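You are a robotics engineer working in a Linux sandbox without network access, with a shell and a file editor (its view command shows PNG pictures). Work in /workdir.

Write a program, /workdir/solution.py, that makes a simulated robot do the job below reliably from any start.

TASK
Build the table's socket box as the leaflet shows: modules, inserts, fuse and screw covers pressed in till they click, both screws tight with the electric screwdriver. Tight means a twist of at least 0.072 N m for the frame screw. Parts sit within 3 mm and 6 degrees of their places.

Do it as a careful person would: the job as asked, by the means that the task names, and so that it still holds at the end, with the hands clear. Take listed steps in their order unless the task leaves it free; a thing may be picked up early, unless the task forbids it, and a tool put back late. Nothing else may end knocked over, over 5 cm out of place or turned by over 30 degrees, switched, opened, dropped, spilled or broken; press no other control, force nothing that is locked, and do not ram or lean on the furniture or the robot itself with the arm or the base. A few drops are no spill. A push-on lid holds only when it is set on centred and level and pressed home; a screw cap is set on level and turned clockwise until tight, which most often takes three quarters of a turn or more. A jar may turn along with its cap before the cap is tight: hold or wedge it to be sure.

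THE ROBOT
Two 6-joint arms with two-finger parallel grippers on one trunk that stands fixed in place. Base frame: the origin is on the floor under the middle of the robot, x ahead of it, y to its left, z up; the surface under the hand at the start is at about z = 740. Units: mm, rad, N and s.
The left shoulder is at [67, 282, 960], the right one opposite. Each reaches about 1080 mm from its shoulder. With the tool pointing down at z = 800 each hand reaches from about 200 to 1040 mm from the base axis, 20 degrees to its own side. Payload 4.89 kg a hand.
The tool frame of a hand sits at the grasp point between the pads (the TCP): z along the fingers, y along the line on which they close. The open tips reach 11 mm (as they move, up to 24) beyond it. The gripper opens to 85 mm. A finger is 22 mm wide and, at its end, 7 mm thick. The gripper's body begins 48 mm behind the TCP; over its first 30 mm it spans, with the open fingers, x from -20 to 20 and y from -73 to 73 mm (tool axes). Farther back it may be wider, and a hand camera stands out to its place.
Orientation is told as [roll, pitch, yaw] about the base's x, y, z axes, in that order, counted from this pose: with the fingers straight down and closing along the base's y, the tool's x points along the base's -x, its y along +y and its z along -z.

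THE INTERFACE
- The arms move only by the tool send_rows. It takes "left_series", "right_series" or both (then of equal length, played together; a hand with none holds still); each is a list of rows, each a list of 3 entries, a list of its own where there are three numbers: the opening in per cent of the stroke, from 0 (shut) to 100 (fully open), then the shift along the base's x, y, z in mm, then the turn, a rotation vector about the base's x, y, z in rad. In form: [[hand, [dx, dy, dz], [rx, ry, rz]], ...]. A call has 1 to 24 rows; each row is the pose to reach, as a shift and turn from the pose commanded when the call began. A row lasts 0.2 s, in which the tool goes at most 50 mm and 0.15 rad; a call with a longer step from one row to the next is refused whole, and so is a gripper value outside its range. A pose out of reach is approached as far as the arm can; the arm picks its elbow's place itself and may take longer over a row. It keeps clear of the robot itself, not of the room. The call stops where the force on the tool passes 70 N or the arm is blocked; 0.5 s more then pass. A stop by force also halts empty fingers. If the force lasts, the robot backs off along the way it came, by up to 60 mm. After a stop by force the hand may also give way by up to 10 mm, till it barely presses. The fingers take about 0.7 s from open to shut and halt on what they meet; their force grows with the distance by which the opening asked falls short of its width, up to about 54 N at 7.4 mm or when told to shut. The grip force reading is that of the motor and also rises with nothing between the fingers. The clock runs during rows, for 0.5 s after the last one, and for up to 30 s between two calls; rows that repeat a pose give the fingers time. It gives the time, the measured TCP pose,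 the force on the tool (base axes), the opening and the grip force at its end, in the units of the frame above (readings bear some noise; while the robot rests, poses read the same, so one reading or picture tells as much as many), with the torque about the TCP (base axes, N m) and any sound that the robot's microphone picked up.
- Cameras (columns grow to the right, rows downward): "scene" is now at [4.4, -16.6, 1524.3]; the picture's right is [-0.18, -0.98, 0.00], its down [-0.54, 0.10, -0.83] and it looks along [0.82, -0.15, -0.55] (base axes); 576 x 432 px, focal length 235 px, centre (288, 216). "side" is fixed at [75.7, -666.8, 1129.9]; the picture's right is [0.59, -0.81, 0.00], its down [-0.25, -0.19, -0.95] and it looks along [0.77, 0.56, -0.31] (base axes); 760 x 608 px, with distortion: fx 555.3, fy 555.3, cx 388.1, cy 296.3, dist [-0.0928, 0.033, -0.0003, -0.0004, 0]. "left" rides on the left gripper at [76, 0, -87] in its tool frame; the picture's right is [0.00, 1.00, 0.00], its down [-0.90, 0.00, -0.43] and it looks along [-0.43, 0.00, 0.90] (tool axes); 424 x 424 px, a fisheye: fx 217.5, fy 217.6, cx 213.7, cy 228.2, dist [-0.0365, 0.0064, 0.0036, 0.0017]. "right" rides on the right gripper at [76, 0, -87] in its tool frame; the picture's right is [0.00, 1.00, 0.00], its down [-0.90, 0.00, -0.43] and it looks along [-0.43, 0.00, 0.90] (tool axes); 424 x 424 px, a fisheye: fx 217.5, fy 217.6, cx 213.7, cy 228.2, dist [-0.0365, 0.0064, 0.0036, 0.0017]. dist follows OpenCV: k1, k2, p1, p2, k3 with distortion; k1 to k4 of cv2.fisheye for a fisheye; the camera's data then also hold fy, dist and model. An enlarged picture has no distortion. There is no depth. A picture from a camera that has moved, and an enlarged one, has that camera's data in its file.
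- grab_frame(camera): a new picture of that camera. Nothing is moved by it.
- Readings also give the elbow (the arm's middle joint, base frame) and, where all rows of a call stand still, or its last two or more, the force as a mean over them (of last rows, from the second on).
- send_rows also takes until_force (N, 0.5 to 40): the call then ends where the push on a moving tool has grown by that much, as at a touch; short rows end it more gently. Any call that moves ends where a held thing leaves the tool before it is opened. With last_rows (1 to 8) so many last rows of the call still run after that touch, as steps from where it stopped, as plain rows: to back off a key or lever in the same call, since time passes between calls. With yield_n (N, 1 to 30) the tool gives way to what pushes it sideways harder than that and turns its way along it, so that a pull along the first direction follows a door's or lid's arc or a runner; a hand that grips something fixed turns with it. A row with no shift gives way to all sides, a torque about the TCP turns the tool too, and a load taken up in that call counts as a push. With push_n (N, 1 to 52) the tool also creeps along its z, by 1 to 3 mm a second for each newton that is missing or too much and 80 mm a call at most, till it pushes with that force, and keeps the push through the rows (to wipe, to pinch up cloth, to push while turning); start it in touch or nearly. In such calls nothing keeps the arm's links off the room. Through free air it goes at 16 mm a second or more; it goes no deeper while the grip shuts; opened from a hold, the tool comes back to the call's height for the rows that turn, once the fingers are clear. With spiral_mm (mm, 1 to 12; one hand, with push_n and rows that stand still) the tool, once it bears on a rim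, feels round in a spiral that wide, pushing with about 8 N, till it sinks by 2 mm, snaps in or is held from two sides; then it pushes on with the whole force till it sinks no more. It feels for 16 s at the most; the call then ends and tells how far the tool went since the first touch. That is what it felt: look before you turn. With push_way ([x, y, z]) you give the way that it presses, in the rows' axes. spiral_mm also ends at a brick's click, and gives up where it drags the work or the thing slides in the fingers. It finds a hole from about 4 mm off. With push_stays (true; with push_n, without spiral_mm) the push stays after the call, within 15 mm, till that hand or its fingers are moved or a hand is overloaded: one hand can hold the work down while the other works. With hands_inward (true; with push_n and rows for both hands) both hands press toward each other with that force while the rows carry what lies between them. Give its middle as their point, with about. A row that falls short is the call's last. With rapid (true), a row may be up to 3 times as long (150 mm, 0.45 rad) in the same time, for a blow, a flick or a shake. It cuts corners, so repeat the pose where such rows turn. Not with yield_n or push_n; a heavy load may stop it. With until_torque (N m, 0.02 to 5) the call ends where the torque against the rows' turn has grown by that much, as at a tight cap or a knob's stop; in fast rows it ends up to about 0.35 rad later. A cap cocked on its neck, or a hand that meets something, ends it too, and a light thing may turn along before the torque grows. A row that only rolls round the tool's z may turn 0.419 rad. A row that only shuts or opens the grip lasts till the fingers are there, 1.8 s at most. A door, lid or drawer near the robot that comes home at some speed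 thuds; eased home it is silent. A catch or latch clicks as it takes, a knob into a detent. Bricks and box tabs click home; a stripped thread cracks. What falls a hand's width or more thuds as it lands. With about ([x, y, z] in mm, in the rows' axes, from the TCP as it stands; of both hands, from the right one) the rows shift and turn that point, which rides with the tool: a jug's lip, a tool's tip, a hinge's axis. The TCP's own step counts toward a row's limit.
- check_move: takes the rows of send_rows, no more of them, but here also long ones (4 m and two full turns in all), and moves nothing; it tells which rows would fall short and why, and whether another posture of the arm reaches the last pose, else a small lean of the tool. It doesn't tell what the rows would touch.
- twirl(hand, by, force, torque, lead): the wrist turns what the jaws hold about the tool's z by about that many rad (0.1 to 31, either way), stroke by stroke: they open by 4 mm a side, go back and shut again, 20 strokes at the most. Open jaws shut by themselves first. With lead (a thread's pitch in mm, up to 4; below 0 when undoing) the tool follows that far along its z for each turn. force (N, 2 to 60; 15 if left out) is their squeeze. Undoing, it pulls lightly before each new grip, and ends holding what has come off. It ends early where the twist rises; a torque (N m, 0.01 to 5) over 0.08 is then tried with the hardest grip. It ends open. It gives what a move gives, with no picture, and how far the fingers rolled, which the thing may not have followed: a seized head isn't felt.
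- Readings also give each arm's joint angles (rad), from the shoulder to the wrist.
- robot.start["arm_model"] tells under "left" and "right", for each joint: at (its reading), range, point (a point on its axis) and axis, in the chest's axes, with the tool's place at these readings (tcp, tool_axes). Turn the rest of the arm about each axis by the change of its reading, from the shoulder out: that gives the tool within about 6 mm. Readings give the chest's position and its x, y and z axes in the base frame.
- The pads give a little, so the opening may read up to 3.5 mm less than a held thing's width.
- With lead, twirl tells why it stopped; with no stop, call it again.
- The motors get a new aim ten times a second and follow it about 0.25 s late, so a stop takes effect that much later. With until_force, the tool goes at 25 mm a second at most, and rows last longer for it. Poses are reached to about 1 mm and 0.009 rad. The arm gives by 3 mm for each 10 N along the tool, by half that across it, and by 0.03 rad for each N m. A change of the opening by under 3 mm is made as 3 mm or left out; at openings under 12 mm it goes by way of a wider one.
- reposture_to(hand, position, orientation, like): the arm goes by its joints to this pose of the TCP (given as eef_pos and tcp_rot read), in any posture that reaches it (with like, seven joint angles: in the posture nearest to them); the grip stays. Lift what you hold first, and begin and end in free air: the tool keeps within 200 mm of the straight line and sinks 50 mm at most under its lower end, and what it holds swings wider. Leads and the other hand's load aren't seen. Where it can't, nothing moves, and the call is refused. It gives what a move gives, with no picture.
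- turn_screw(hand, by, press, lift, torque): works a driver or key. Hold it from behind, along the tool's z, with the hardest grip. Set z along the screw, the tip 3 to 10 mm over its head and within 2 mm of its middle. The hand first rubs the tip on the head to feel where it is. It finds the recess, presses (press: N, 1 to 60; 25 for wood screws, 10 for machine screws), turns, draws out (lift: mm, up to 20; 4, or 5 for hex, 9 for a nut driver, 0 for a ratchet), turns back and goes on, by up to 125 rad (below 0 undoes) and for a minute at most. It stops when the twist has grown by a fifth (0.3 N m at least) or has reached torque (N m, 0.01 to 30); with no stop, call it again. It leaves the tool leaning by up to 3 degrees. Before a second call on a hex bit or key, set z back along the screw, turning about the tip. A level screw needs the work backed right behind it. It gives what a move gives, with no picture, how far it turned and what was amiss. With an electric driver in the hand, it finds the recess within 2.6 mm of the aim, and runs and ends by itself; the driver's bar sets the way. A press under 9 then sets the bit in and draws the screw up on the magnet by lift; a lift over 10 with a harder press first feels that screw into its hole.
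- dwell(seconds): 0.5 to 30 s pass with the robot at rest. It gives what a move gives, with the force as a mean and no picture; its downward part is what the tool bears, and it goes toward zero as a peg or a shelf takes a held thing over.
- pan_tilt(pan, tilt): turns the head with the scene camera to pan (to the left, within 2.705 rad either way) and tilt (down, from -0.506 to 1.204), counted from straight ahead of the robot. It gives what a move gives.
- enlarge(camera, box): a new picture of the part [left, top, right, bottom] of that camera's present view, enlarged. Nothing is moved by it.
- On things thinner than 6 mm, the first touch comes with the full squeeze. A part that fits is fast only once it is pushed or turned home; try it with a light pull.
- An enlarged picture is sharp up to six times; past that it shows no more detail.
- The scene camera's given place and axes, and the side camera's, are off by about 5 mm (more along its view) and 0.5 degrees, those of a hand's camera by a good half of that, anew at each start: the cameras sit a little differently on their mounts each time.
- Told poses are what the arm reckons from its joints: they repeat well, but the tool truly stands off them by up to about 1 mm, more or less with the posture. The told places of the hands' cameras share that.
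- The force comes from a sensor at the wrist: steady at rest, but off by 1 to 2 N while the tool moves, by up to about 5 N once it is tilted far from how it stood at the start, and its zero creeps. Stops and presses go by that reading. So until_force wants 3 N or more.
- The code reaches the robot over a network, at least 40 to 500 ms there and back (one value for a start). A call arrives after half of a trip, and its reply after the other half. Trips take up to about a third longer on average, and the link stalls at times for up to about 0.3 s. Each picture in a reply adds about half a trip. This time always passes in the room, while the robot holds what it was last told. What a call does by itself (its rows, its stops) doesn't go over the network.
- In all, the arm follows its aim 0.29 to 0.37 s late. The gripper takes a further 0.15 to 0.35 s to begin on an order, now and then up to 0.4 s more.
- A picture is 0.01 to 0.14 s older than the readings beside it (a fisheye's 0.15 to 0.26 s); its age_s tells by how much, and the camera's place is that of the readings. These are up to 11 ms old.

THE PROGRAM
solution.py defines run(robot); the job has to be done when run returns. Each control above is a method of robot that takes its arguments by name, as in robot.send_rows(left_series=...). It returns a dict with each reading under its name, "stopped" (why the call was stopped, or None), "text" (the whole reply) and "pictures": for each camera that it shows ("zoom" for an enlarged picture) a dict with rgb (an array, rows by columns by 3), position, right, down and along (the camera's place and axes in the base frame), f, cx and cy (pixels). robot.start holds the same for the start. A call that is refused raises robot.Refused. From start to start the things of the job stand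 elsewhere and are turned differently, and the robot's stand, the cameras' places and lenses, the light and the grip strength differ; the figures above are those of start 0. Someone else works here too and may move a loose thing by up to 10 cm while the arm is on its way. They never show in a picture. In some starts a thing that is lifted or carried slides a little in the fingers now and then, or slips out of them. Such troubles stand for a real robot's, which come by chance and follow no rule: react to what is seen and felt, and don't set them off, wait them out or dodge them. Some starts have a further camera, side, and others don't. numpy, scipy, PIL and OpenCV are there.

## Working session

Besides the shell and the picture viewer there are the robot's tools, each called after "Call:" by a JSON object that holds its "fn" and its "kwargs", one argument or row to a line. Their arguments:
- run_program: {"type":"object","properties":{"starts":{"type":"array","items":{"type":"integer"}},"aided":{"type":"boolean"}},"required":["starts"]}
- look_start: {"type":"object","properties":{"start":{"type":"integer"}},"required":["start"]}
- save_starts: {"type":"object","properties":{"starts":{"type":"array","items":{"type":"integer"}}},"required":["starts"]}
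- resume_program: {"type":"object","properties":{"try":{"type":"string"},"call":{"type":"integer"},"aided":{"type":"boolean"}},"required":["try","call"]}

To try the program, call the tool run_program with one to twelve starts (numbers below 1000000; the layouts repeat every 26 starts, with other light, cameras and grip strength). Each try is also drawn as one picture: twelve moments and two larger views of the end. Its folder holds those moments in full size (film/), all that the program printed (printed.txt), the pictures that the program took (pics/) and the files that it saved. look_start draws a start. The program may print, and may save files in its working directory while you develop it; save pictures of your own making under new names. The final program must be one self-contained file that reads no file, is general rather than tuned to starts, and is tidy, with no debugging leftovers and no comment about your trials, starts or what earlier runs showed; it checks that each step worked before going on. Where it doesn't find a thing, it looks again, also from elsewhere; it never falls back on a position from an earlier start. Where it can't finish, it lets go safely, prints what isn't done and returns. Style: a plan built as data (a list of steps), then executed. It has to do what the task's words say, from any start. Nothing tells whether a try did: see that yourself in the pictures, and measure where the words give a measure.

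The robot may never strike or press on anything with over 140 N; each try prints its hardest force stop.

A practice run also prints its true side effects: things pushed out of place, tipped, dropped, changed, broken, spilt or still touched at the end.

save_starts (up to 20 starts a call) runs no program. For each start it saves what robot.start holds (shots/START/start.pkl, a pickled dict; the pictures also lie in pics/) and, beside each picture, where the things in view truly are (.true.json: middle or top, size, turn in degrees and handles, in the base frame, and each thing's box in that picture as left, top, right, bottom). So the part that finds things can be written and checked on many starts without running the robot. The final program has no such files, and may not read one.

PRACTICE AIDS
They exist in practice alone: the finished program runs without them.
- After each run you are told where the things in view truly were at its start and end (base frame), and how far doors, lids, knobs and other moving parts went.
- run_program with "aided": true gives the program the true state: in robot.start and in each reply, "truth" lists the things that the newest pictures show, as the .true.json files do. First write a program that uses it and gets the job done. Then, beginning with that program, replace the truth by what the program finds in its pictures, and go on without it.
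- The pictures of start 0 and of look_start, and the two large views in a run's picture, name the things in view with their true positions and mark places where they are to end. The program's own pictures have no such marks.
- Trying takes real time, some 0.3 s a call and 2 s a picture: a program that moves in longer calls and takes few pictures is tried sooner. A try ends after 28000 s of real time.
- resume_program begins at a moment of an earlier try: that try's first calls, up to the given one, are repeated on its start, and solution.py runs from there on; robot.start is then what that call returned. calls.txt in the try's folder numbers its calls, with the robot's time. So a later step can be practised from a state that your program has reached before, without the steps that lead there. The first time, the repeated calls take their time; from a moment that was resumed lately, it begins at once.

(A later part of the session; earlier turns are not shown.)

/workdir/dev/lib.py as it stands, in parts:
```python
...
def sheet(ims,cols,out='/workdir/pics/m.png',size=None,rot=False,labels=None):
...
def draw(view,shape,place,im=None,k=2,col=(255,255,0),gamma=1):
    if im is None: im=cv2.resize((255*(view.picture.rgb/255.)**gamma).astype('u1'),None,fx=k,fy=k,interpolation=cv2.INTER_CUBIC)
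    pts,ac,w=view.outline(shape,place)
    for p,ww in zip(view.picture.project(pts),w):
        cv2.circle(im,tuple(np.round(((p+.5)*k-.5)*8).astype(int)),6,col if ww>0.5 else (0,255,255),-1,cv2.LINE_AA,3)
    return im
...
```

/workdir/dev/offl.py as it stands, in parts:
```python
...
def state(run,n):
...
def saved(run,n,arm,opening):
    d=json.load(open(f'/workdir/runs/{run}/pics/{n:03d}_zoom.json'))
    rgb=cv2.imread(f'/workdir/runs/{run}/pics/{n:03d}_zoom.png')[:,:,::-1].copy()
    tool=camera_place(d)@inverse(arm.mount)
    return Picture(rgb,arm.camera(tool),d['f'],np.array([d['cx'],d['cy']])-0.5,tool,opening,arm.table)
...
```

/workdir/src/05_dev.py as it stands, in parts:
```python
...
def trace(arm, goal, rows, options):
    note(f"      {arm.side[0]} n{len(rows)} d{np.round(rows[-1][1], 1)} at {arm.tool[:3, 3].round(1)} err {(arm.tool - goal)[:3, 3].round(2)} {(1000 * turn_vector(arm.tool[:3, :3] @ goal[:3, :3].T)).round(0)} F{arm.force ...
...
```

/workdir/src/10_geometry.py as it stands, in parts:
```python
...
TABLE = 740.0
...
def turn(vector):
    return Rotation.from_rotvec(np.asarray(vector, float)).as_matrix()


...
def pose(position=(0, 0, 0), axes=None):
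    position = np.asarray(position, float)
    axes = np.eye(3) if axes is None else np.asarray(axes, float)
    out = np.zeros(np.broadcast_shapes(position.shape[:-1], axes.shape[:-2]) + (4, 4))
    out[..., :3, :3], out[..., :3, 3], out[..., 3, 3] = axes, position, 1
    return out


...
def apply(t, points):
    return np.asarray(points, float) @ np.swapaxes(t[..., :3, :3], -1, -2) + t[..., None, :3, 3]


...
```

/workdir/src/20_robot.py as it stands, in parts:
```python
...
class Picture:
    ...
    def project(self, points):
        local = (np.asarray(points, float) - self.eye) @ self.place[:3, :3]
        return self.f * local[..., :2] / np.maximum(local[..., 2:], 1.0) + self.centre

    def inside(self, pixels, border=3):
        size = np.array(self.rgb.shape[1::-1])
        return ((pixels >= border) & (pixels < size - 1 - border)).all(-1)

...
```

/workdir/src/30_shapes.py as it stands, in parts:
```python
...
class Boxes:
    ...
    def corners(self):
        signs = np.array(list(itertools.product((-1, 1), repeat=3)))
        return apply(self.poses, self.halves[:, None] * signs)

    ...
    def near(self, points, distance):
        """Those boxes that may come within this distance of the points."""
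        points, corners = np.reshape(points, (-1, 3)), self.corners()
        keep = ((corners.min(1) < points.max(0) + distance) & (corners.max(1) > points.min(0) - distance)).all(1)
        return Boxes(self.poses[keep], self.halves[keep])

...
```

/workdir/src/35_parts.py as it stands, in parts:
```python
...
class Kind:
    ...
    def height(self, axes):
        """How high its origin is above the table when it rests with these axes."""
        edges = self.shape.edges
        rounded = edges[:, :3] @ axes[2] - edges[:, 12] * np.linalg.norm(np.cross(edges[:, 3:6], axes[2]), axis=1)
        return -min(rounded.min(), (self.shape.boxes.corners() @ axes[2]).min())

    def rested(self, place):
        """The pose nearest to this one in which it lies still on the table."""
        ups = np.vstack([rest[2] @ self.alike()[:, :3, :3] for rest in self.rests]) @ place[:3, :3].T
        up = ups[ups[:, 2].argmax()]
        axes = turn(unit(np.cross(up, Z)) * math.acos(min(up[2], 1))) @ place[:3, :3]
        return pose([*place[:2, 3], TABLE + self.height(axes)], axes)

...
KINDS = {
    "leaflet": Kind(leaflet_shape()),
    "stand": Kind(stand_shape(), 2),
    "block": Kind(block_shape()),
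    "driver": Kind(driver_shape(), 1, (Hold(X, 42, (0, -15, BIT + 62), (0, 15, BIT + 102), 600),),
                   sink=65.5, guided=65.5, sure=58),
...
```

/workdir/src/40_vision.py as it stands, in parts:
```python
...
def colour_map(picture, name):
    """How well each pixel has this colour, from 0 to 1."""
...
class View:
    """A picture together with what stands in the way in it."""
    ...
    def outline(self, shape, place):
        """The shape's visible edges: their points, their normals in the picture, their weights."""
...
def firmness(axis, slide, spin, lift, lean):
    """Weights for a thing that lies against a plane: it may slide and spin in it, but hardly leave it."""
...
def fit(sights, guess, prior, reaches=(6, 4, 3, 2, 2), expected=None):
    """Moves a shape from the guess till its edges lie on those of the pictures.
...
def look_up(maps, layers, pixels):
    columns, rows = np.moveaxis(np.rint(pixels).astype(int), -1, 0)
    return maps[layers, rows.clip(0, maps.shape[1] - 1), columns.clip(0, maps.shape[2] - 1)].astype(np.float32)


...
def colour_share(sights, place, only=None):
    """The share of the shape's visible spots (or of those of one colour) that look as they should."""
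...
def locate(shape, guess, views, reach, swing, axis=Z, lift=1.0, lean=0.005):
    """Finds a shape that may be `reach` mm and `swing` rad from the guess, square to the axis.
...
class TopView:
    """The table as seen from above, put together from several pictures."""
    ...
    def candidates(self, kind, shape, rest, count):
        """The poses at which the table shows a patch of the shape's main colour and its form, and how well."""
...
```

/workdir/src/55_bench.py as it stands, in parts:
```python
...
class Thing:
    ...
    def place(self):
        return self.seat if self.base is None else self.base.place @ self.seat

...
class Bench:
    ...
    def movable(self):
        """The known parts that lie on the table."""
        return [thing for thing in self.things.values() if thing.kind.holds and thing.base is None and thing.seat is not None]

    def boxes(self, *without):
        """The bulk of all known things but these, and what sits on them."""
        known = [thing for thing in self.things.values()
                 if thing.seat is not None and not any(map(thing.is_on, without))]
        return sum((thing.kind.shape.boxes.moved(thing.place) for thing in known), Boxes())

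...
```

```bash
cd /workdir; cat dev/offl.py dev/lib.py dev/p.py; ls runs/072_start78/pics | tail -150 | grep png | tr '\n' ' '; sed -n '/^@dataclass/,$p' src/35_parts.py | sed -n 1,140p
```

```text
exec(open('/workdir/dev/lib.py').read())
def state(run,n):
    st=pickle.load(open(glob.glob(f'/workdir/runs/{run}/ck{n}.pkl')[-1],'rb'))
    b=Bench.__new__(Bench); b.things={k:Thing(k) for k in THINGS}; b.arms={}
    for s,d in st['arms'].items():
        a=b.arms[s]=Arm.__new__(Arm); a.__dict__.update(d); a.held=a.held and b.things[a.held]
    for k,(base,seat) in st['things'].items(): b[k].base,b[k].seat=base and (b.things.get(base) or b.arms[base]),seat
    for k,f in st.get('flags',{}).items(): b[k].__dict__.update(f)
    b.top=TopView.__new__(TopView); b.top.on_table=st['on_table']
    return b
def saved(run,n,arm,opening):
    d=json.load(open(f'/workdir/runs/{run}/pics/{n:03d}_zoom.json'))
    rgb=cv2.imread(f'/workdir/runs/{run}/pics/{n:03d}_zoom.png')[:,:,::-1].copy()
    tool=camera_place(d)@inverse(arm.mount)
    return Picture(rgb,arm.camera(tool),d['f'],np.array([d['cx'],d['cy']])-0.5,tool,opening,arm.table)
def rv(a,b): return np.degrees(turn_vector(a[:3,:3]@b[:3,:3].T))
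import glob,pickle,sys,json,os,time
exec('\n'.join(open(f).read() for f in sorted(glob.glob('/workdir/src/*.py'))))
np.set_printoptions(suppress=True,precision=2,linewidth=170)
def pic(d): return Picture(d['rgb'],d['place'],d['f'],d['centre'],d['tool'],d['opening'])
def load(folder):
    d=pickle.load(open(folder+'/data.pkl','rb'))
    return [pic(p) for p in d['survey']],{s:[pic(p) for p in v] for s,v in d['fingers'].items()}
def sheet(ims,cols,out='/workdir/pics/m.png',size=None,rot=False,labels=None):
    ims=[np.ascontiguousarray(i[::-1,::-1] if rot else i) for i in ims]
    if size: ims=[cv2.resize(i,(size,int(size*i.shape[0]/i.shape[1])),interpolation=cv2.INTER_AREA if size<i.shape[1] else cv2.INTER_CUBIC) for i in ims]
    H=max(i.shape[0] for i in ims);W=max(i.shape[1] for i in ims)
    M=np.zeros(((len(ims)+cols-1)//cols*H,cols*W,3),np.uint8)
    for k,im in enumerate(ims):
        if labels: im=im.copy(); cv2.putText(im,str(labels[k]),(3,12),0,0.4,(255,255,0),1)
        M[k//cols*H:k//cols*H+im.shape[0],k%cols*W:k%cols*W+im.shape[1]]=im
    cv2.imwrite(out,M[:,:,::-1])
def truths(s):
    T={}
    for f in glob.glob(f'/workdir/shots/{s}/pics/*.true.json'):
        for t in json.load(open(f))['things']: T[(t['name'],tuple(t['centre']))]=t
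    return list(T.values())
def draw(view,shape,place,im=None,k=2,col=(255,255,0),gamma=1):
    if im is None: im=cv2.resize((255*(view.picture.rgb/255.)**gamma).astype('u1'),None,fx=k,fy=k,interpolation=cv2.INTER_CUBIC)
    pts,ac,w=view.outline(shape,place)
    for p,ww in zip(view.picture.project(pts),w):
        cv2.circle(im,tuple(np.round(((p+.5)*k-.5)*8).astype(int)),6,col if ww>0.5 else (0,255,255),-1,cv2.LINE_AA,3)
    return im
NAMES={'socket':'housing','power':'inlet','cable':'grommet','trim':'frame','switch':'switch','mains':'mains','charger':'charger','grey':'grey carrier','beige':'beige carrier','blue':'blue insert','yellow':'yellow insert','purple':'purple insert','green':'green insert','fuse':'fuse','frame':'screw','screw':'cover'}
def true_pose(t):
    name=NAMES[t['name'].split()[0]]; k=KINDS[name]; yaw=math.radians(t['yaw'])+(math.pi if t['tilt']>45 else 0)
    R=turn(yaw*Z)@k.rests[0]
    return name,pose([*t['centre'][:2],TABLE+k.height(k.rests[0])],R)
def fix_of(p):
    q=Picture(p.rgb,inverse(p.tool)@p.place,p.f,p.centre,pose(),p.opening)
    v=View(q); v.blockers=Boxes(); S=[(v,finger_shape())]
    g=search(S,[pose()],grid([X,Y,Z],9,0.9),0.9)
    g,sup=fit(S,g,firmness(Z,3,0.004,3,0.004),expected=pose())
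    return inverse(q.place)@inverse(g)@q.place,sup
def survey_of(s):
    f=f'/workdir/dev/survey{s}.pkl'
    if not os.path.exists(f):
        S,F=load(f'/workdir/runs/013_start{s}')
        for i,side in enumerate(SIDES):
            fix,sup=fix_of(F[side][0]); print(s,side,fix[:3,3],round(sup,2))
            for p in S[6*i:6*i+6]: p.place=p.place@fix
        pickle.dump([dict(rgb=p.rgb,place=p.place,f=p.f,centre=p.centre,tool=p.tool,opening=p.opening) for p in S],open(f,'wb'))
    S=[pic(d) for d in pickle.load(open(f,'rb'))]
    for i in (0,6):
        w=np.median(np.vstack([p.rgb[120:300:4,120:300:4].reshape(-1,3) for p in S[i:i+6]]),0)+3
        for p in S[i:i+6]: p.table=w
    return S
def closeups(folder):
    places,out=pickle.load(open(folder+'/data.pkl','rb'))
    return places,[(n,side,Picture(**d)) for n,side,d in out]
def kind_of(n): return KINDS[n.rstrip(' 12')]
def others_of(places,*names): return sum((kind_of(n).shape.boxes.moved(P) for n,P in places.items() if n not in names and P is not None),Boxes())
def replay(run,n):
    d=pickle.load(open((glob.glob(f'/workdir/runs/{run}') or glob.glob(f'/workdir/runs/{run}*'))[-1]+f'/d{n:03d}.pkl','rb'))
    v=View(Picture(**d['picture'])); v.blockers=Boxes(*d['blockers']); s=Shape(1); s.edges,s.spots,s.colours,s.boxes=d['edges'].astype(float),d['spots'].astype(float),d['colours'],Boxes(*d['boxes'])
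    return v,s,d['guess'],d['place'],d['label']
def rests_data():
    out=[]
    for f in sorted(glob.glob('/workdir/runs/04[6-9]*/rests.pkl')):
        for name,k,place,views,tr in pickle.load(open(f,'rb')):
            vs=[]
            for d in views:
                v=View(Picture(**d['picture'])); v.blockers=Boxes(*d['blockers']); vs.append(v)
            out.append((name,k,place,vs,tr))
    return out
def crop(v,place,r=22,size=200):
    q=v.picture.project(place[:3,3]); s=v.picture.scale(place[:3,3])*r
    M=np.array([[size/2/s,0,size/2-q[0]*size/2/s],[0,size/2/s,size/2-q[1]*size/2/s]])
    return cv2.warpAffine((255*(v.picture.rgb/255.)**0.75).astype('u1'),M,(size,size),flags=cv2.INTER_CUBIC)
import sys,glob,cv2,numpy as np,os
run=glob.glob(f'/workdir/runs/{sys.argv[1]}*')[-1]
fs=sorted(glob.glob(run+'/pics/*.png'),key=lambda f:int(os.path.basename(f).split('_')[0]))
a,b=map(int,sys.argv[2].split(':'))
fs=[f for f in fs if a<=int(os.path.basename(f).split('_')[0])<=b]
size=int(sys.argv[3]) if len(sys.argv)>3 else 400; cols=min(len(fs),1600//size)
M=np.zeros(((len(fs)+cols-1)//cols*size,cols*size,3),'u1')
for k,f in enumerate(fs):
    im=cv2.resize(cv2.imread(f),(size,size),interpolation=cv2.INTER_AREA); cv2.putText(im,os.path.basename(f)[:-4],(3,14),0,0.5,(0,255,255),1)
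    M[k//cols*size:(k//cols+1)*size,k%cols*size:(k%cols+1)*size]=im
cv2.imwrite('/workdir/pics/m.png',M)
487_zoom.png 500_zoom.png 506_zoom.png 510_zoom.png 518_zoom.png 535_zoom.png 540_zoom.png 549_zoom.png 556_zoom.png 559_zoom.png 570_zoom.png 572_zoom.png 586_zoom.png 590_zoom.png 600_zoom.png 602_zoom.png 617_zoom.png 621_zoom.png 632_zoom.png 634_zoom.png 648_zoom.png 651_zoom.png 661_zoom.png 675_zoom.png 679_zoom.png 690_zoom.png 692_zoom.png 706_zoom.png 707_zoom.png 708_zoom.png 713_zoom.png 714_zoom.png 723_zoom.png 724_zoom.png 732_zoom.png 733_zoom.png 734_zoom.png 738_zoom.png 739_zoom.png 753_zoom.png 755_zoom.png 757_zoom.png 759_zoom.png 761_zoom.png 763_zoom.png 767_zoom.png 769_zoom.png 771_zoom.png 773_zoom.png 775_zoom.png 777_zoom.png 783_zoom.png 785_zoom.png 787_zoom.png 789_zoom.png 791_zoom.png 793_zoom.png 796_zoom.png 798_zoom.png 800_zoom.png 802_zoom.png 804_zoom.png 806_zoom.png 811_zoom.png 813_zoom.png 815_zoom.png 817_zoom.png 819_zoom.png 821_zoom.png 824_zoom.png 826_zoom.png 828_zoom.png 830_zoom.png 832_zoom.png 834_zoom.png @dataclass
class Hold:
    """Two faces to grip: how far apart, where (a box between them), and how much of them (mm2)."""
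    closing: np.ndarray
    width: float
    low: tuple
    high: tuple
    area: float
    cost: float = 0.0


UPRIGHT, ON_ITS_BACK, ON_ITS_SIDE = np.eye(3), turn(math.pi / 2 * Y), turn(math.pi / 2 * X)
END_FOR_END, SCREW_REST = turn(math.pi * X), turn(math.radians(81) * Y)
ANY_SIDE = (UPRIGHT, ON_ITS_BACK, ON_ITS_SIDE, END_FOR_END, ON_ITS_BACK.T, ON_ITS_SIDE.T)


@dataclass(eq=False)
class Kind:
    """One kind of part."""
    shape: Shape
    symmetry: int = 1           # how many turns about its z leave it the same; 0 if it is round
    holds: tuple = ()
    rests: tuple = (UPRIGHT,)   # the ways in which it may lie: first the usual one, then the steadiest
    sink: float = 0.0           # how far it goes down from the rim of its place till it is home
    guided: float = 0.0         # how far of that the fingers must take it
    sure: float = 0.0           # and how far it must have gone, for it to be in and not on the rim
    springs: bool = False       # whether it may spring off if it is let go before it has clicked
    tops: tuple = ()            # the points at which it is pressed home
    pressing: float = 0.0       # the opening of the fingers that press it
    clicks: bool = True
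    seen: float = 0.5           # the least score of a picture that shows it
    told: float = 0.45          # the least match of its tells when it is the right way round

    def height(self, axes):
        """How high its origin is above the table when it rests with these axes."""
        edges = self.shape.edges
        rounded = edges[:, :3] @ axes[2] - edges[:, 12] * np.linalg.norm(np.cross(edges[:, 3:6], axes[2]), axis=1)
        return -min(rounded.min(), (self.shape.boxes.corners() @ axes[2]).min())

    def rested(self, place):
        """The pose nearest to this one in which it lies still on the table."""
        ups = np.vstack([rest[2] @ self.alike()[:, :3, :3] for rest in self.rests]) @ place[:3, :3].T
        up = ups[ups[:, 2].argmax()]
        axes = turn(unit(np.cross(up, Z)) * math.acos(min(up[2], 1))) @ place[:3, :3]
        return pose([*place[:2, 3], TABLE + self.height(axes)], axes)

    def laid(self, place, rests):
        """Poses in which it lies on the table at this spot, in these ways; the first is nearest to the one given."""
        place, middle = self.rested(place), point_of(place, self.shape.middle)
        others = [self.rested(pose(middle - rest @ self.shape.middle, rest)) for rest in rests
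                  if (self.alike()[:, :3, :3] @ rest[2] @ place[2, :3]).max() < 0.98]
        return [place, *others]

    def swing(self, place):
        """By how much its heading may have been mistaken."""
        if self.symmetry == 0 and abs(place[2, 2]) > 0.9:
            return 0.0
        return math.pi if self.shape.size < 150 else 16 / self.shape.size

    def alike(self):
        """The turns that leave it the same."""
        count = self.symmetry or 24
        return pose(axes=turn(np.arange(count)[:, None] * math.tau / count * Z))


def module(shape, symmetry=2, top=22.0, pressing=0.0):
    holds = (Hold(Y, 45, (-22, 0, -6), (22, 0, 22), 280), Hold(X, 45, (0, -22, -6), (0, 22, 22), 280),
             Hold(Y, 44, (-20, 0, -20), (20, 0, 6), 280, 0.2), Hold(X, 44, (0, -20, -20), (0, 20, 6), 280, 0.2))
    return Kind(shape, symmetry, holds, ANY_SIDE[:8 - 2 * symmetry],
                sink=32, guided=16, sure=9, tops=(top * Z,), pressing=pressing)


def tee(shape):
    holds = (Hold(X, 17, (0, -9, -12), (0, 9, 12), 170), Hold(Y, 30, (-8, 0, -12), (-1, 0, 12), 80, 0.1),
             Hold(Y, 20, (1, 0, -12), (8, 0, 12), 80, 0.2), Hold(Z, 26, (-8, -9, 0), (8, 9, 0), 170, 0.1))
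    rests = (UPRIGHT, ON_ITS_BACK.T, ON_ITS_BACK, ON_ITS_SIDE, ON_ITS_SIDE @ turn(-0.507 * Z))
    if shape.tells:     # without them, it is the same either way up
        rests += tuple(rest @ END_FOR_END for rest in (UPRIGHT, *rests[3:]))
    return Kind(shape, 1, holds, rests, sink=26, guided=10, sure=8, tops=(13 * Z,), clicks=False)


def insert(colour):
    holds = (Hold(Y, 17, (-7, 0, -12), (7, 0, 12), 130), Hold(X, 15, (0, -8, -12), (0, 8, 12), 140),
             Hold(Z, 26, (-7, -8, 0), (7, 8, 0), 150))
    return Kind(insert_shape(colour), 2, holds, (ON_ITS_BACK, UPRIGHT, ON_ITS_SIDE, END_FOR_END),
                sink=23, guided=9, sure=7.5, tops=(13 * Z,), told=0.12)


KINDS = {
    "leaflet": Kind(leaflet_shape()),
    "stand": Kind(stand_shape(), 2),
    "block": Kind(block_shape()),
    "driver": Kind(driver_shape(), 1, (Hold(X, 42, (0, -15, BIT + 62), (0, 15, BIT + 102), 600),),
                   sink=65.5, guided=65.5, sure=58),
    "housing": Kind(housing_shape(), 1,
                    (Hold(Y, 56, (-11, 0, -18), (11, 0, 20), 550), Hold(X, 3, (0, -12, -5), (0, 12, 20), 300, 0.5))),
    "frame": Kind(frame_shape(), 2, (Hold(Y, 56, (44, 0, -5), (66, 0, 5), 200),
                                     *(Hold(Y, 4.6, (44, y, -5), (66, y, 5), 200) for y in (-25.7, 25.7))),
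                  sink=12, guided=12, sure=9, tops=((-168, 0, 5.5), (168, 0, 5.5)), clicks=False),
    "switch": module(switch_shape(), 1, pressing=32),
    "mains": module(mains_shape(), top=6.5),
    "charger": module(charger_shape()),
    "grey carrier": module(carrier_shape("grey")),
    "beige carrier": module(carrier_shape("beige")),
    "inlet": tee(inlet_shape()),
    "grommet": tee(tee_shape("red")),
    "fuse": Kind(fuse_shape(), 0, (Hold(Y, 12, (0, 0, -10), (0, 0, 13), 11),), (ON_ITS_BACK, END_FOR_END),
                 sink=22, guided=8, sure=4.8, tops=(14 * Z,)),
    "cover": Kind(cover_shape(), 0, (Hold(Y, 16, (-1, 0, -4), (1, 0, 3), 18),), (UPRIGHT, ON_ITS_BACK, END_FOR_END),
                  sink=3.7, guided=3.7, sure=0.7, springs=True, tops=(5.5 * Z,)),
    "screw": Kind(screw_shape(), 0, (Hold(Y, 9, (-1.5, 0, 5.5), (1.5, 0, 8.5), 16),), (SCREW_REST, END_FOR_END),
                  sink=11.6, guided=4, sure=3, seen=0.4),
    **{f"{colour} insert": insert(colour) for colour in DECALS},
}
```

```bash
cd /workdir; python3 dev/p.py 072_start78 753:777 400; grep -n -A22 '^def frame_shape' src/35_parts.py; sed -n '/^class Boxes/,/^class Shape/p' src/30_shapes.py
```

```text
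39:def frame_shape():
40-    shape = Shape(2.0).prism(rectangle(179, 28), -5.5, 5.5, "black", 0.6)
41-    window = rectangle(146.5, 23.4)
42-    shape.mark(window, 5.5, hole=True).rim(window, -5.5, -1, -1)
43-    for sign in (-1, 1):
44-        shape.mark(circle(3.25, sign * SCREW_X), 5.5, hole=True)
45-        shape.solid((-179, sign * 23.4, -5.5), (179, sign * 28, 5.5))
46-        shape.solid((sign * 146.5, -28, -5.5), (sign * 179, 28, 5.5))
47-        for x in np.linspace(-140, 140, 40):
48-            shape.spot((x, sign * 25.6, 5.5), Z, "black")
49-    return shape
50-
51-
52-def module_shape(colour):
53-    shape, top, foot = Shape(2.0), rectangle(22.5, 22.5), rectangle(22.2, 22.2)
54-    shape.rim(top, 22, rounding=0.3).face(top, 22, colour).walls(top, -6.5, 22, colour, 0.3)
55-    shape.rim(foot, -22, -1, 1, 1.8).face(foot, -22, colour, -1).walls(foot, -22, -6.5, colour, 1.8)
56-    return shape.solid((-22.2, -22.2, -22), (22.2, 22.2, 6)).solid((-22.5, -22.5, -6.5), (22.5, 22.5, 22))
57-
58-
59-def switch_shape():
60-    shape = module_shape("black").mark(rectangle(7, 13, -10.3), 25, "red")
61-    for x, y in rectangle(4, 9, -10.3):
class Boxes:
    """Solid boxes, which block the view and the way."""

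    def __init__(self, poses=(), halves=()):
        self.poses, self.halves = np.reshape(poses, (-1, 4, 4)), np.reshape(halves, (-1, 3))

    @staticmethod
    def between(low, high, axes=None):
        box = Boxes(pose(np.add(low, high) / 2), np.abs(np.subtract(high, low)) / 2)
        return box.moved(pose(axes=axes))

    def __add__(self, other):
        return Boxes(np.concatenate([self.poses, other.poses]), np.concatenate([self.halves, other.halves]))

    def moved(self, t):
        return Boxes(t @ self.poses, self.halves)

    def grown(self, by):
        return Boxes(self.poses, np.maximum(self.halves + by, 0.01))

    def corners(self):
        signs = np.array(list(itertools.product((-1, 1), repeat=3)))
        return apply(self.poses, self.halves[:, None] * signs)

    def points(self, spacing=16.0):
        """Points throughout the boxes, their corners among them."""
        grids = [itertools.product(*(np.linspace(-h, h, 2 + int(2 * h / spacing)) for h in half)) for half in self.halves]
        return np.vstack([apply(box, list(points)) for box, points in zip(self.poses, grids)])

    def near(self, points, distance):
        """Those boxes that may come within this distance of the points."""
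        points, corners = np.reshape(points, (-1, 3)), self.corners()
        keep = ((corners.min(1) < points.max(0) + distance) & (corners.max(1) > points.min(0) - distance)).all(1)
        return Boxes(self.poses[keep], self.halves[keep])

    def distance(self, points, limit=70.0):
        """From each point to the nearest box, up to the limit; below zero inside one."""
        flat = points.reshape(-1, 3)
        least = np.array(np.broadcast_to(limit, points.shape[:-1]), float).ravel()
        close, corners = np.arange(len(flat)), self.corners()
        for k in np.argsort(-corners[..., 2].max(1)):
            low, high, box = corners[k].min(0), corners[k].max(0), self.poses[k]
            some = close = close[flat[close, 2] - least[close] < high[2]]
            for axis in (1, 0):
                some = some[np.abs(flat[some, axis] - box[axis, 3]) < (high - low)[axis] / 2 + least[some]]
            beyond = np.abs((flat[some] - box[:3, 3]) @ box[:3, :3]) - self.halves[k]
            outside = np.linalg.norm(np.maximum(beyond, 0), axis=1)
            least[some] = np.minimum(least[some], outside + np.minimum(beyond.max(1), 0))
        return least.reshape(points.shape[:-1])

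    def hide(self, points, eye):
        """Which of the points are hidden from the eye."""
        if not len(self.poses) or not len(points):
            return np.zeros(len(points), bool)
        back = inverse(self.poses)
        start = apply(back, points)
        rays = point_of(back, eye)[:, None] - start
        rays = np.where(np.abs(rays) < 1e-9, 1e-9, rays)
        middle, spread = -start / rays, self.halves[:, None] / np.abs(rays)
        enter, leave = (middle - spread).max(-1), (middle + spread).min(-1)
        return ((enter < leave) & (leave > 0) & (enter < 1)).any(0)


def rectangle(half_x, half_y, x=0.0, y=0.0):
    return np.array([(-half_x, -half_y), (half_x, -half_y), (half_x, half_y), (-half_x, half_y)]) + (x, y)


def circle(radius, x=0.0, y=0.0):
    """A polygon whose sides touch the circle at their middles."""
    corners = heading(np.arange(24) * math.tau / 24)[:, :2]
    return corners * radius / math.cos(math.pi / 24) + (x, y)


def within(outline, point, margin):
    return cv2.pointPolygonTest(np.float32(outline), (float(point[0]), float(point[1])), True) > margin


class Shape:
```

View /workdir/pics/m.png

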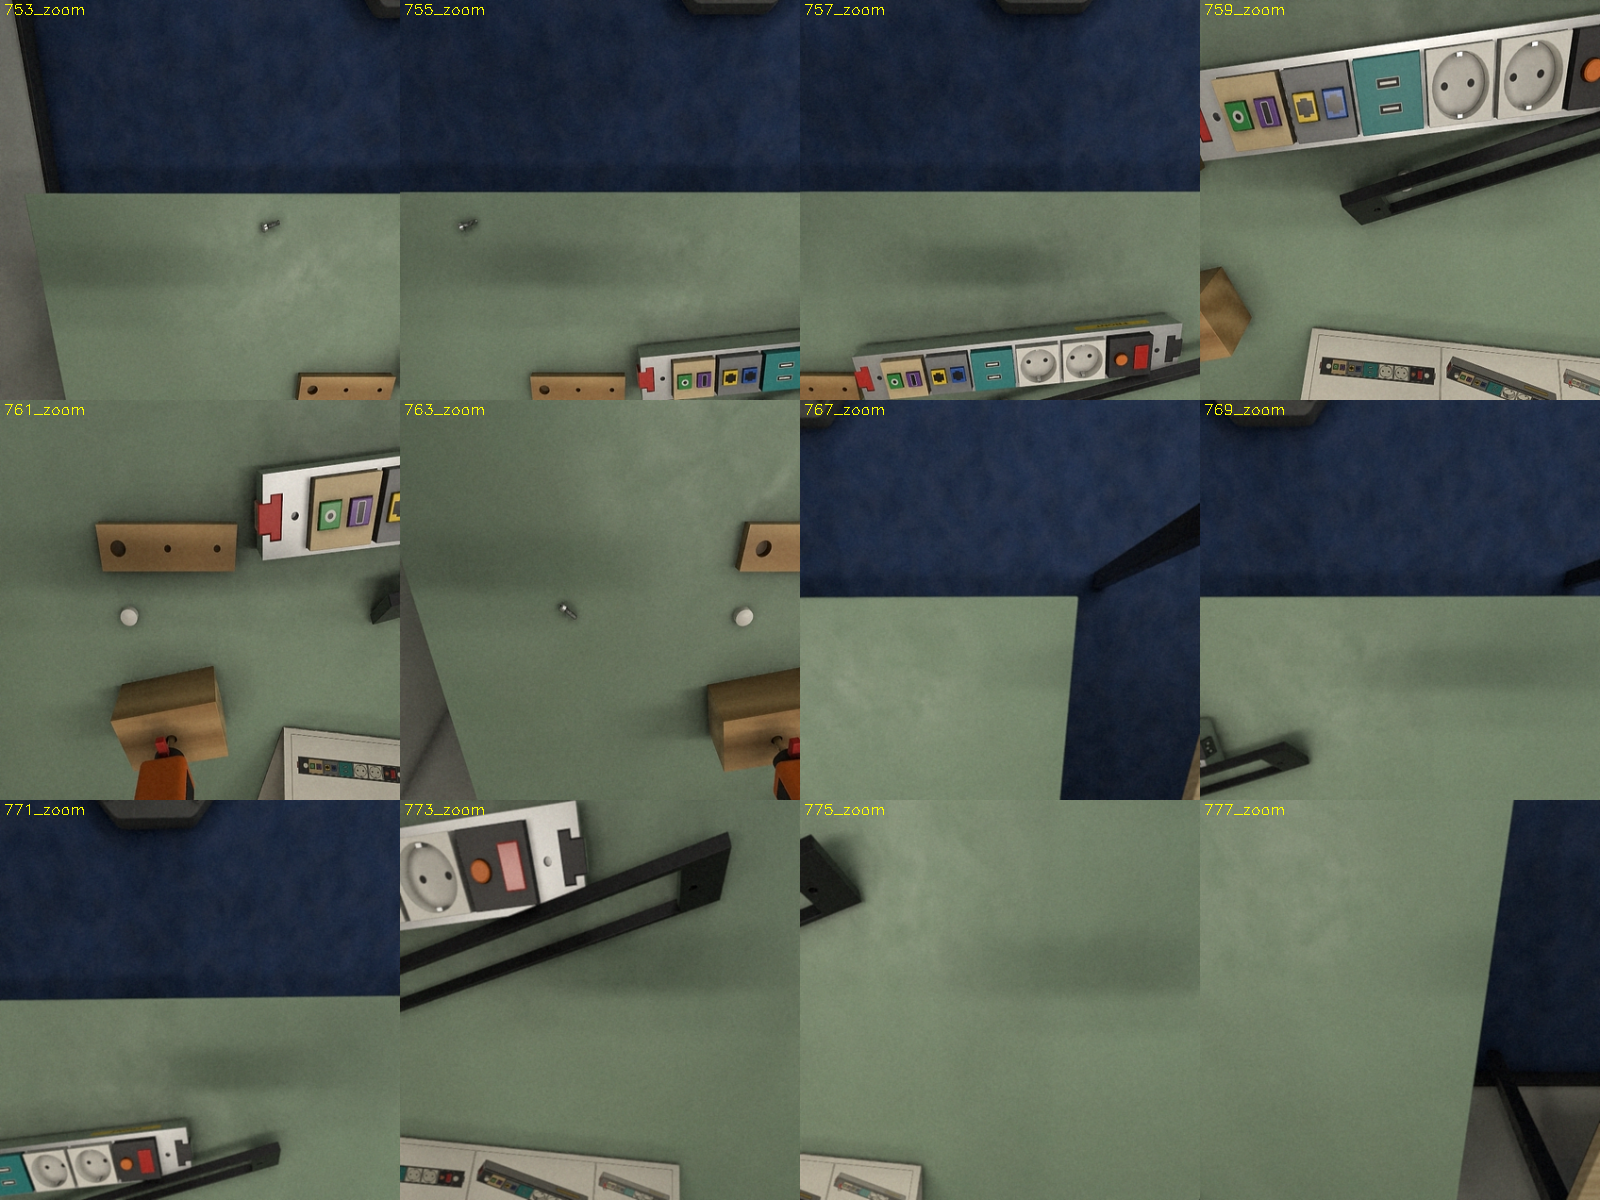

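```bash
cd /workdir; cat > dev/t81.py <<'E'
exec(open('/workdir/dev/offl.py').read())
run='072_start78'
b=state(run,int(re.findall(r'ck (\d+) end',open(f'runs/{run}/trace.txt').read())[0])) if (re:=__import__('re')) else 0
P=[saved(run,n,b.arms['right'],85) for n in (753,755,757,759,761,763)]+[saved(run,n,b.arms['left'],85) for n in (767,769,771,773,775,777)]
fr=b['frame']; kind=fr.kind; shape=kind.shape
print('last',fr.last[:3,3], [ (t.name,t.place[:3,3]) for t in b.movable()])
t=time.time()
top=TopView(P,b.boxes())
for found,match in top.candidates(kind,shape,kind.rests[0],3): print(found[:3,3],np.degrees(np.arctan2(found[1,0],found[0,0])),match)
found,_=next(top.candidates(kind,shape,kind.rests[0],3))
res=[]
for roll,pitch in itertools.product((0,0.4,-0.4,0.75,-0.75,1.1,-1.1),(0,)):
    axes=found[:3,:3]@turn(pitch*Y)@turn(roll*X)
    g=pose([*found[:2,3],TABLE+kind.height(axes)],axes)
    views=[View(p,b.boxes()) for p in P]; views=[v for v in views if len(v.outline(shape,g)[0])>100]
    p,s=locate(shape,g,views,60,0.1)
    S=[(v,shape) for v in views]
    q,sup=fit(S,p,firmness(Z,10,0.1,10,0.2),(10,8,6,4,3,2,2))
    print(roll,pitch,len(views),p[:3,3],round(s,2),q[:3,3],q[2,:3],round(sup,2),round(colour_share(S,q),2),round(time.time()-t,1))
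    res.append((sup,q,views))
sup,q,views=max(res,key=lambda r:r[0])
sheet([draw(v,shape,q,k=1) for v in views],3)
E
python3 dev/t81.py; python3 -c "import scipy; print(scipy.__version__)"
```

```text
last [841.87 -53.44 824.4 ] [('housing', array([830.74, -87.38, 759.28])), ('cover 1', array([1139.32,  201.89,  748.16])), ('cover 2', array([ 935.93, -381.32,  744.88])), ('screw 1', array([ 687.82, -449.39,  743.75])), ('screw 2', array([ 932.14, -550.65,  743.89]))]
[ 804.  -678.   745.5] -178.66329571251617 0.27946794
[ 940.  -682.   745.5] -17.75889613348115 0.26914826
[ 676.  -684.   745.5] 163.45843766759108 0.26605588
0 0 2 [ 877.57 -726.96  745.37] 0.39 [ 876.32 -723.95  745.88] [-0.05  0.37  0.93] 0.15 0.64 5.4
0.4 0 2 [ 860.52 -722.79  755.91] 0.43 [ 860.3  -735.58  728.43] [-0.34  0.44  0.83] 0.19 0.85 5.5
-0.4 0 2 [ 849.77 -716.39  755.89] 0.39 [ 850.58 -715.72  753.86] [-0.04 -0.46  0.89] 0.16 0.98 5.7
0.75 0 2 [ 876.94 -719.43  762.82] 0.38 [ 877.43 -716.35  762.96] [0.01 0.72 0.7 ] 0.15 0.63 5.8
-0.75 0 2 [ 860.39 -704.85  762.96] 0.38 [ 859.05 -703.38  765.36] [ 0.01 -0.69  0.72] 0.15 0.98 6.0
1.1 0 2 [ 867.42 -714.13  767.33] 0.35 [ 868.46 -704.16  769.07] [0.03 1.   0.01] 0.21 0.77 6.1
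-1.1 0 0 [ 804.   -678.    767.45] 0.0 [ 804.   -678.    767.45] [ 0.   -0.89  0.45] 0.0 0.0 6.1
1.16.1
```

```bash
cd /workdir; cat > dev/t82.py <<'E'
exec(open('/workdir/dev/offl.py').read()); import re
from scipy.optimize import differential_evolution
def askew(kind, near, pictures, known, seed=0):
    shape=kind.shape
    def poses(v):
        axes = turn(v[2][:,None]*Z) @ level @ turn(v[4][:,None]*Y) @ turn(v[3][:,None]*X)
        lowest=(shape.boxes.corners().reshape(-1,3)@axes[:,2].T).min(0)
        return pose(np.column_stack([near[0,3]+v[0],near[1,3]+v[1],TABLE-lowest+np.maximum(v[5],0)]),axes)
    level=kind.rested(near)[:3,:3]
    views=[View(p,known) for p in pictures]
    top=TopView(pictures,known)
    pts=np.vstack([[(x,y,0) for x in np.linspace(-175,175,24) for y in (-25.7,25.7)],[(x,y,0) for x in (-172,-155,155,172) for y in (-12,0,12)]])
    maps=[]
    for p,clear in zip(pictures,top.clear):
        black=np.float32(colour_map(p,'black'))
        near_=np.exp(-cv2.distanceTransform(np.uint8(black*clear<0.5),cv2.DIST_L2,3)/10)
        m=np.where(clear>0,0.5*(near_+cv2.GaussianBlur(black,(0,0),2)),np.maximum(0.3,0.6*black))
        if p.inside(p.project(near[:3,3]),-250): maps.append((p,m))
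    def cost(v):
        X_=apply(poses(v),pts); tot=0;n=0
        for p,m in maps:
            px=p.project(X_); ins=p.inside(px)
            tot=tot+ins*look_up(m[None],0,px); n=n+ins
        return -(tot/(n+0.2)).mean(1)
    r=differential_evolution(cost,[(-110,110),(-130,130),(-0.6,0.6),(-1.3,1.3),(-0.2,0.2),(-50,60)],popsize=60,maxiter=120,vectorized=True,updating='deferred',polish=False,seed=seed,tol=1e-3)
    return poses(r.x[:,None])[0],-r.fun,r.nit
run='072_start78'
b=state(run,int(re.findall(r'ck (\d+) end',open(f'runs/{run}/trace.txt').read())[0]))
P=[saved(run,n,b.arms['right'],85) for n in (753,755,757,759,761,763)]+[saved(run,n,b.arms['left'],85) for n in (767,769,771,773,775,777)]
fr=b['frame']; kind=fr.kind; shape=kind.shape
for seed in range(4):
    t=time.time()
    g,sc,nit=askew(kind,fr.last,P,b.boxes(),seed)
    views=[View(p,b.boxes()) for p in P]; views=[v for v in views if len(v.outline(shape,g)[0])>60]
    S=[(v,shape) for v in views]
    q,sup=fit(S,g,firmness(Z,10,0.1,10,0.2),(10,8,6,4,3,2,2))
    print(len(views),g[:3,3],g[2,:3],round(sc,2),nit,q[:3,3],q[2,:3],round(sup,2),round(colour_share(S,q),2),round(time.time()-t,1))
sheet([draw(v,shape,q,k=1) for v in views],3)
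E
python3 dev/t82.py
```

```text
4 [860.18  15.49 777.69] [0.02 0.96 0.27] 0.78 107 [860.08  13.57 776.32] [0.02 1.   0.08] 0.5 0.54 1.8
3 [860.17  15.37 778.49] [0.02 0.96 0.28] 0.78 102 [860.21  12.96 777.02] [0.01 1.   0.08] 0.57 0.59 1.4
6 [871.78  20.85 766.06] [-0.    0.79  0.61] 0.76 94 [872.2   22.16 764.01] [0.01 0.78 0.63] 0.7 0.46 1.4
6 [871.8   20.9  766.05] [-0.    0.79  0.61] 0.76 112 [872.19  22.16 764.04] [0.   0.78 0.63] 0.7 0.46 1.6
```

```bash
cd /workdir; cp -r src /tmp/src_072; cp -r src dev/src_072; cat dev/ed.py; cat dev/head.txt; sed -n 1,92p src/10_geometry.py | grep -n 'def \|^import\|^from'; python3 - <<'E'
exec(open('/workdir/dev/lib.py').read())
for k,v in KINDS.items(): print(k, round(v.shape.size), end='; ')
E
```

```text
def sub(p,a,b,n=1):
    p='/workdir/src/'+[f for f in __import__('os').listdir('/workdir/src') if f.startswith(p)][0]
    s=open(p).read(); assert a in s,(p,a); assert n==0 or s.count(a)==1,('many',p,a); open(p,'w').write(s.replace(a,b))
def cut(p,a,b,new=''):
    p='/workdir/src/'+[f for f in __import__('os').listdir('/workdir/src') if f.startswith(p)][0]
    s=open(p).read(); i=s.index(a); j=s.index(b,i); open(p,'w').write(s[:i]+new+s[j:])
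"""Builds the table's socket box as its leaflet shows.

The hands' cameras look the table over, and a model of each part is laid over the pictures to
find it. Each part is then taken, turned over on the table if need be, lined up over its place
by sight, put in by feel and pressed till it clicks. The screws are driven till the electric
driver's clutch clicks. The steps are listed in PLAN, at the end of the file; a step that goes
wrong is tried again after a new look at the table.
"""

1:import itertools
2:import math
3:from collections import Counter
4:from contextlib import suppress
5:from dataclasses import dataclass, field
6:from functools import lru_cache
8:import cv2
9:import numpy as np
10:from scipy.spatial.transform import Rotation
26:def unit(v):
31:def turn(vector):
35:def turn_vector(matrix):
39:def pose(position=(0, 0, 0), axes=None):
47:def inverse(t):
52:def apply(t, points):
56:def point_of(t, point):
60:def shifted(t, shift):
64:def twisted(t, twist, pivot):
70:def between(a, b, share):
76:def gap(a, b):
82:def heading(angle):
86:def tool_axes(closing, pointing):
leaflet 431; stand 143; block 120; driver 213; housing 364; frame 361; switch 77; mains 76; charger 76; grey carrier 76; beige carrier 76; inlet 40; grommet 40; fuse 33; cover 25; screw 23; blue insert 30; yellow insert 30; purple insert 30; green insert 30; 
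```

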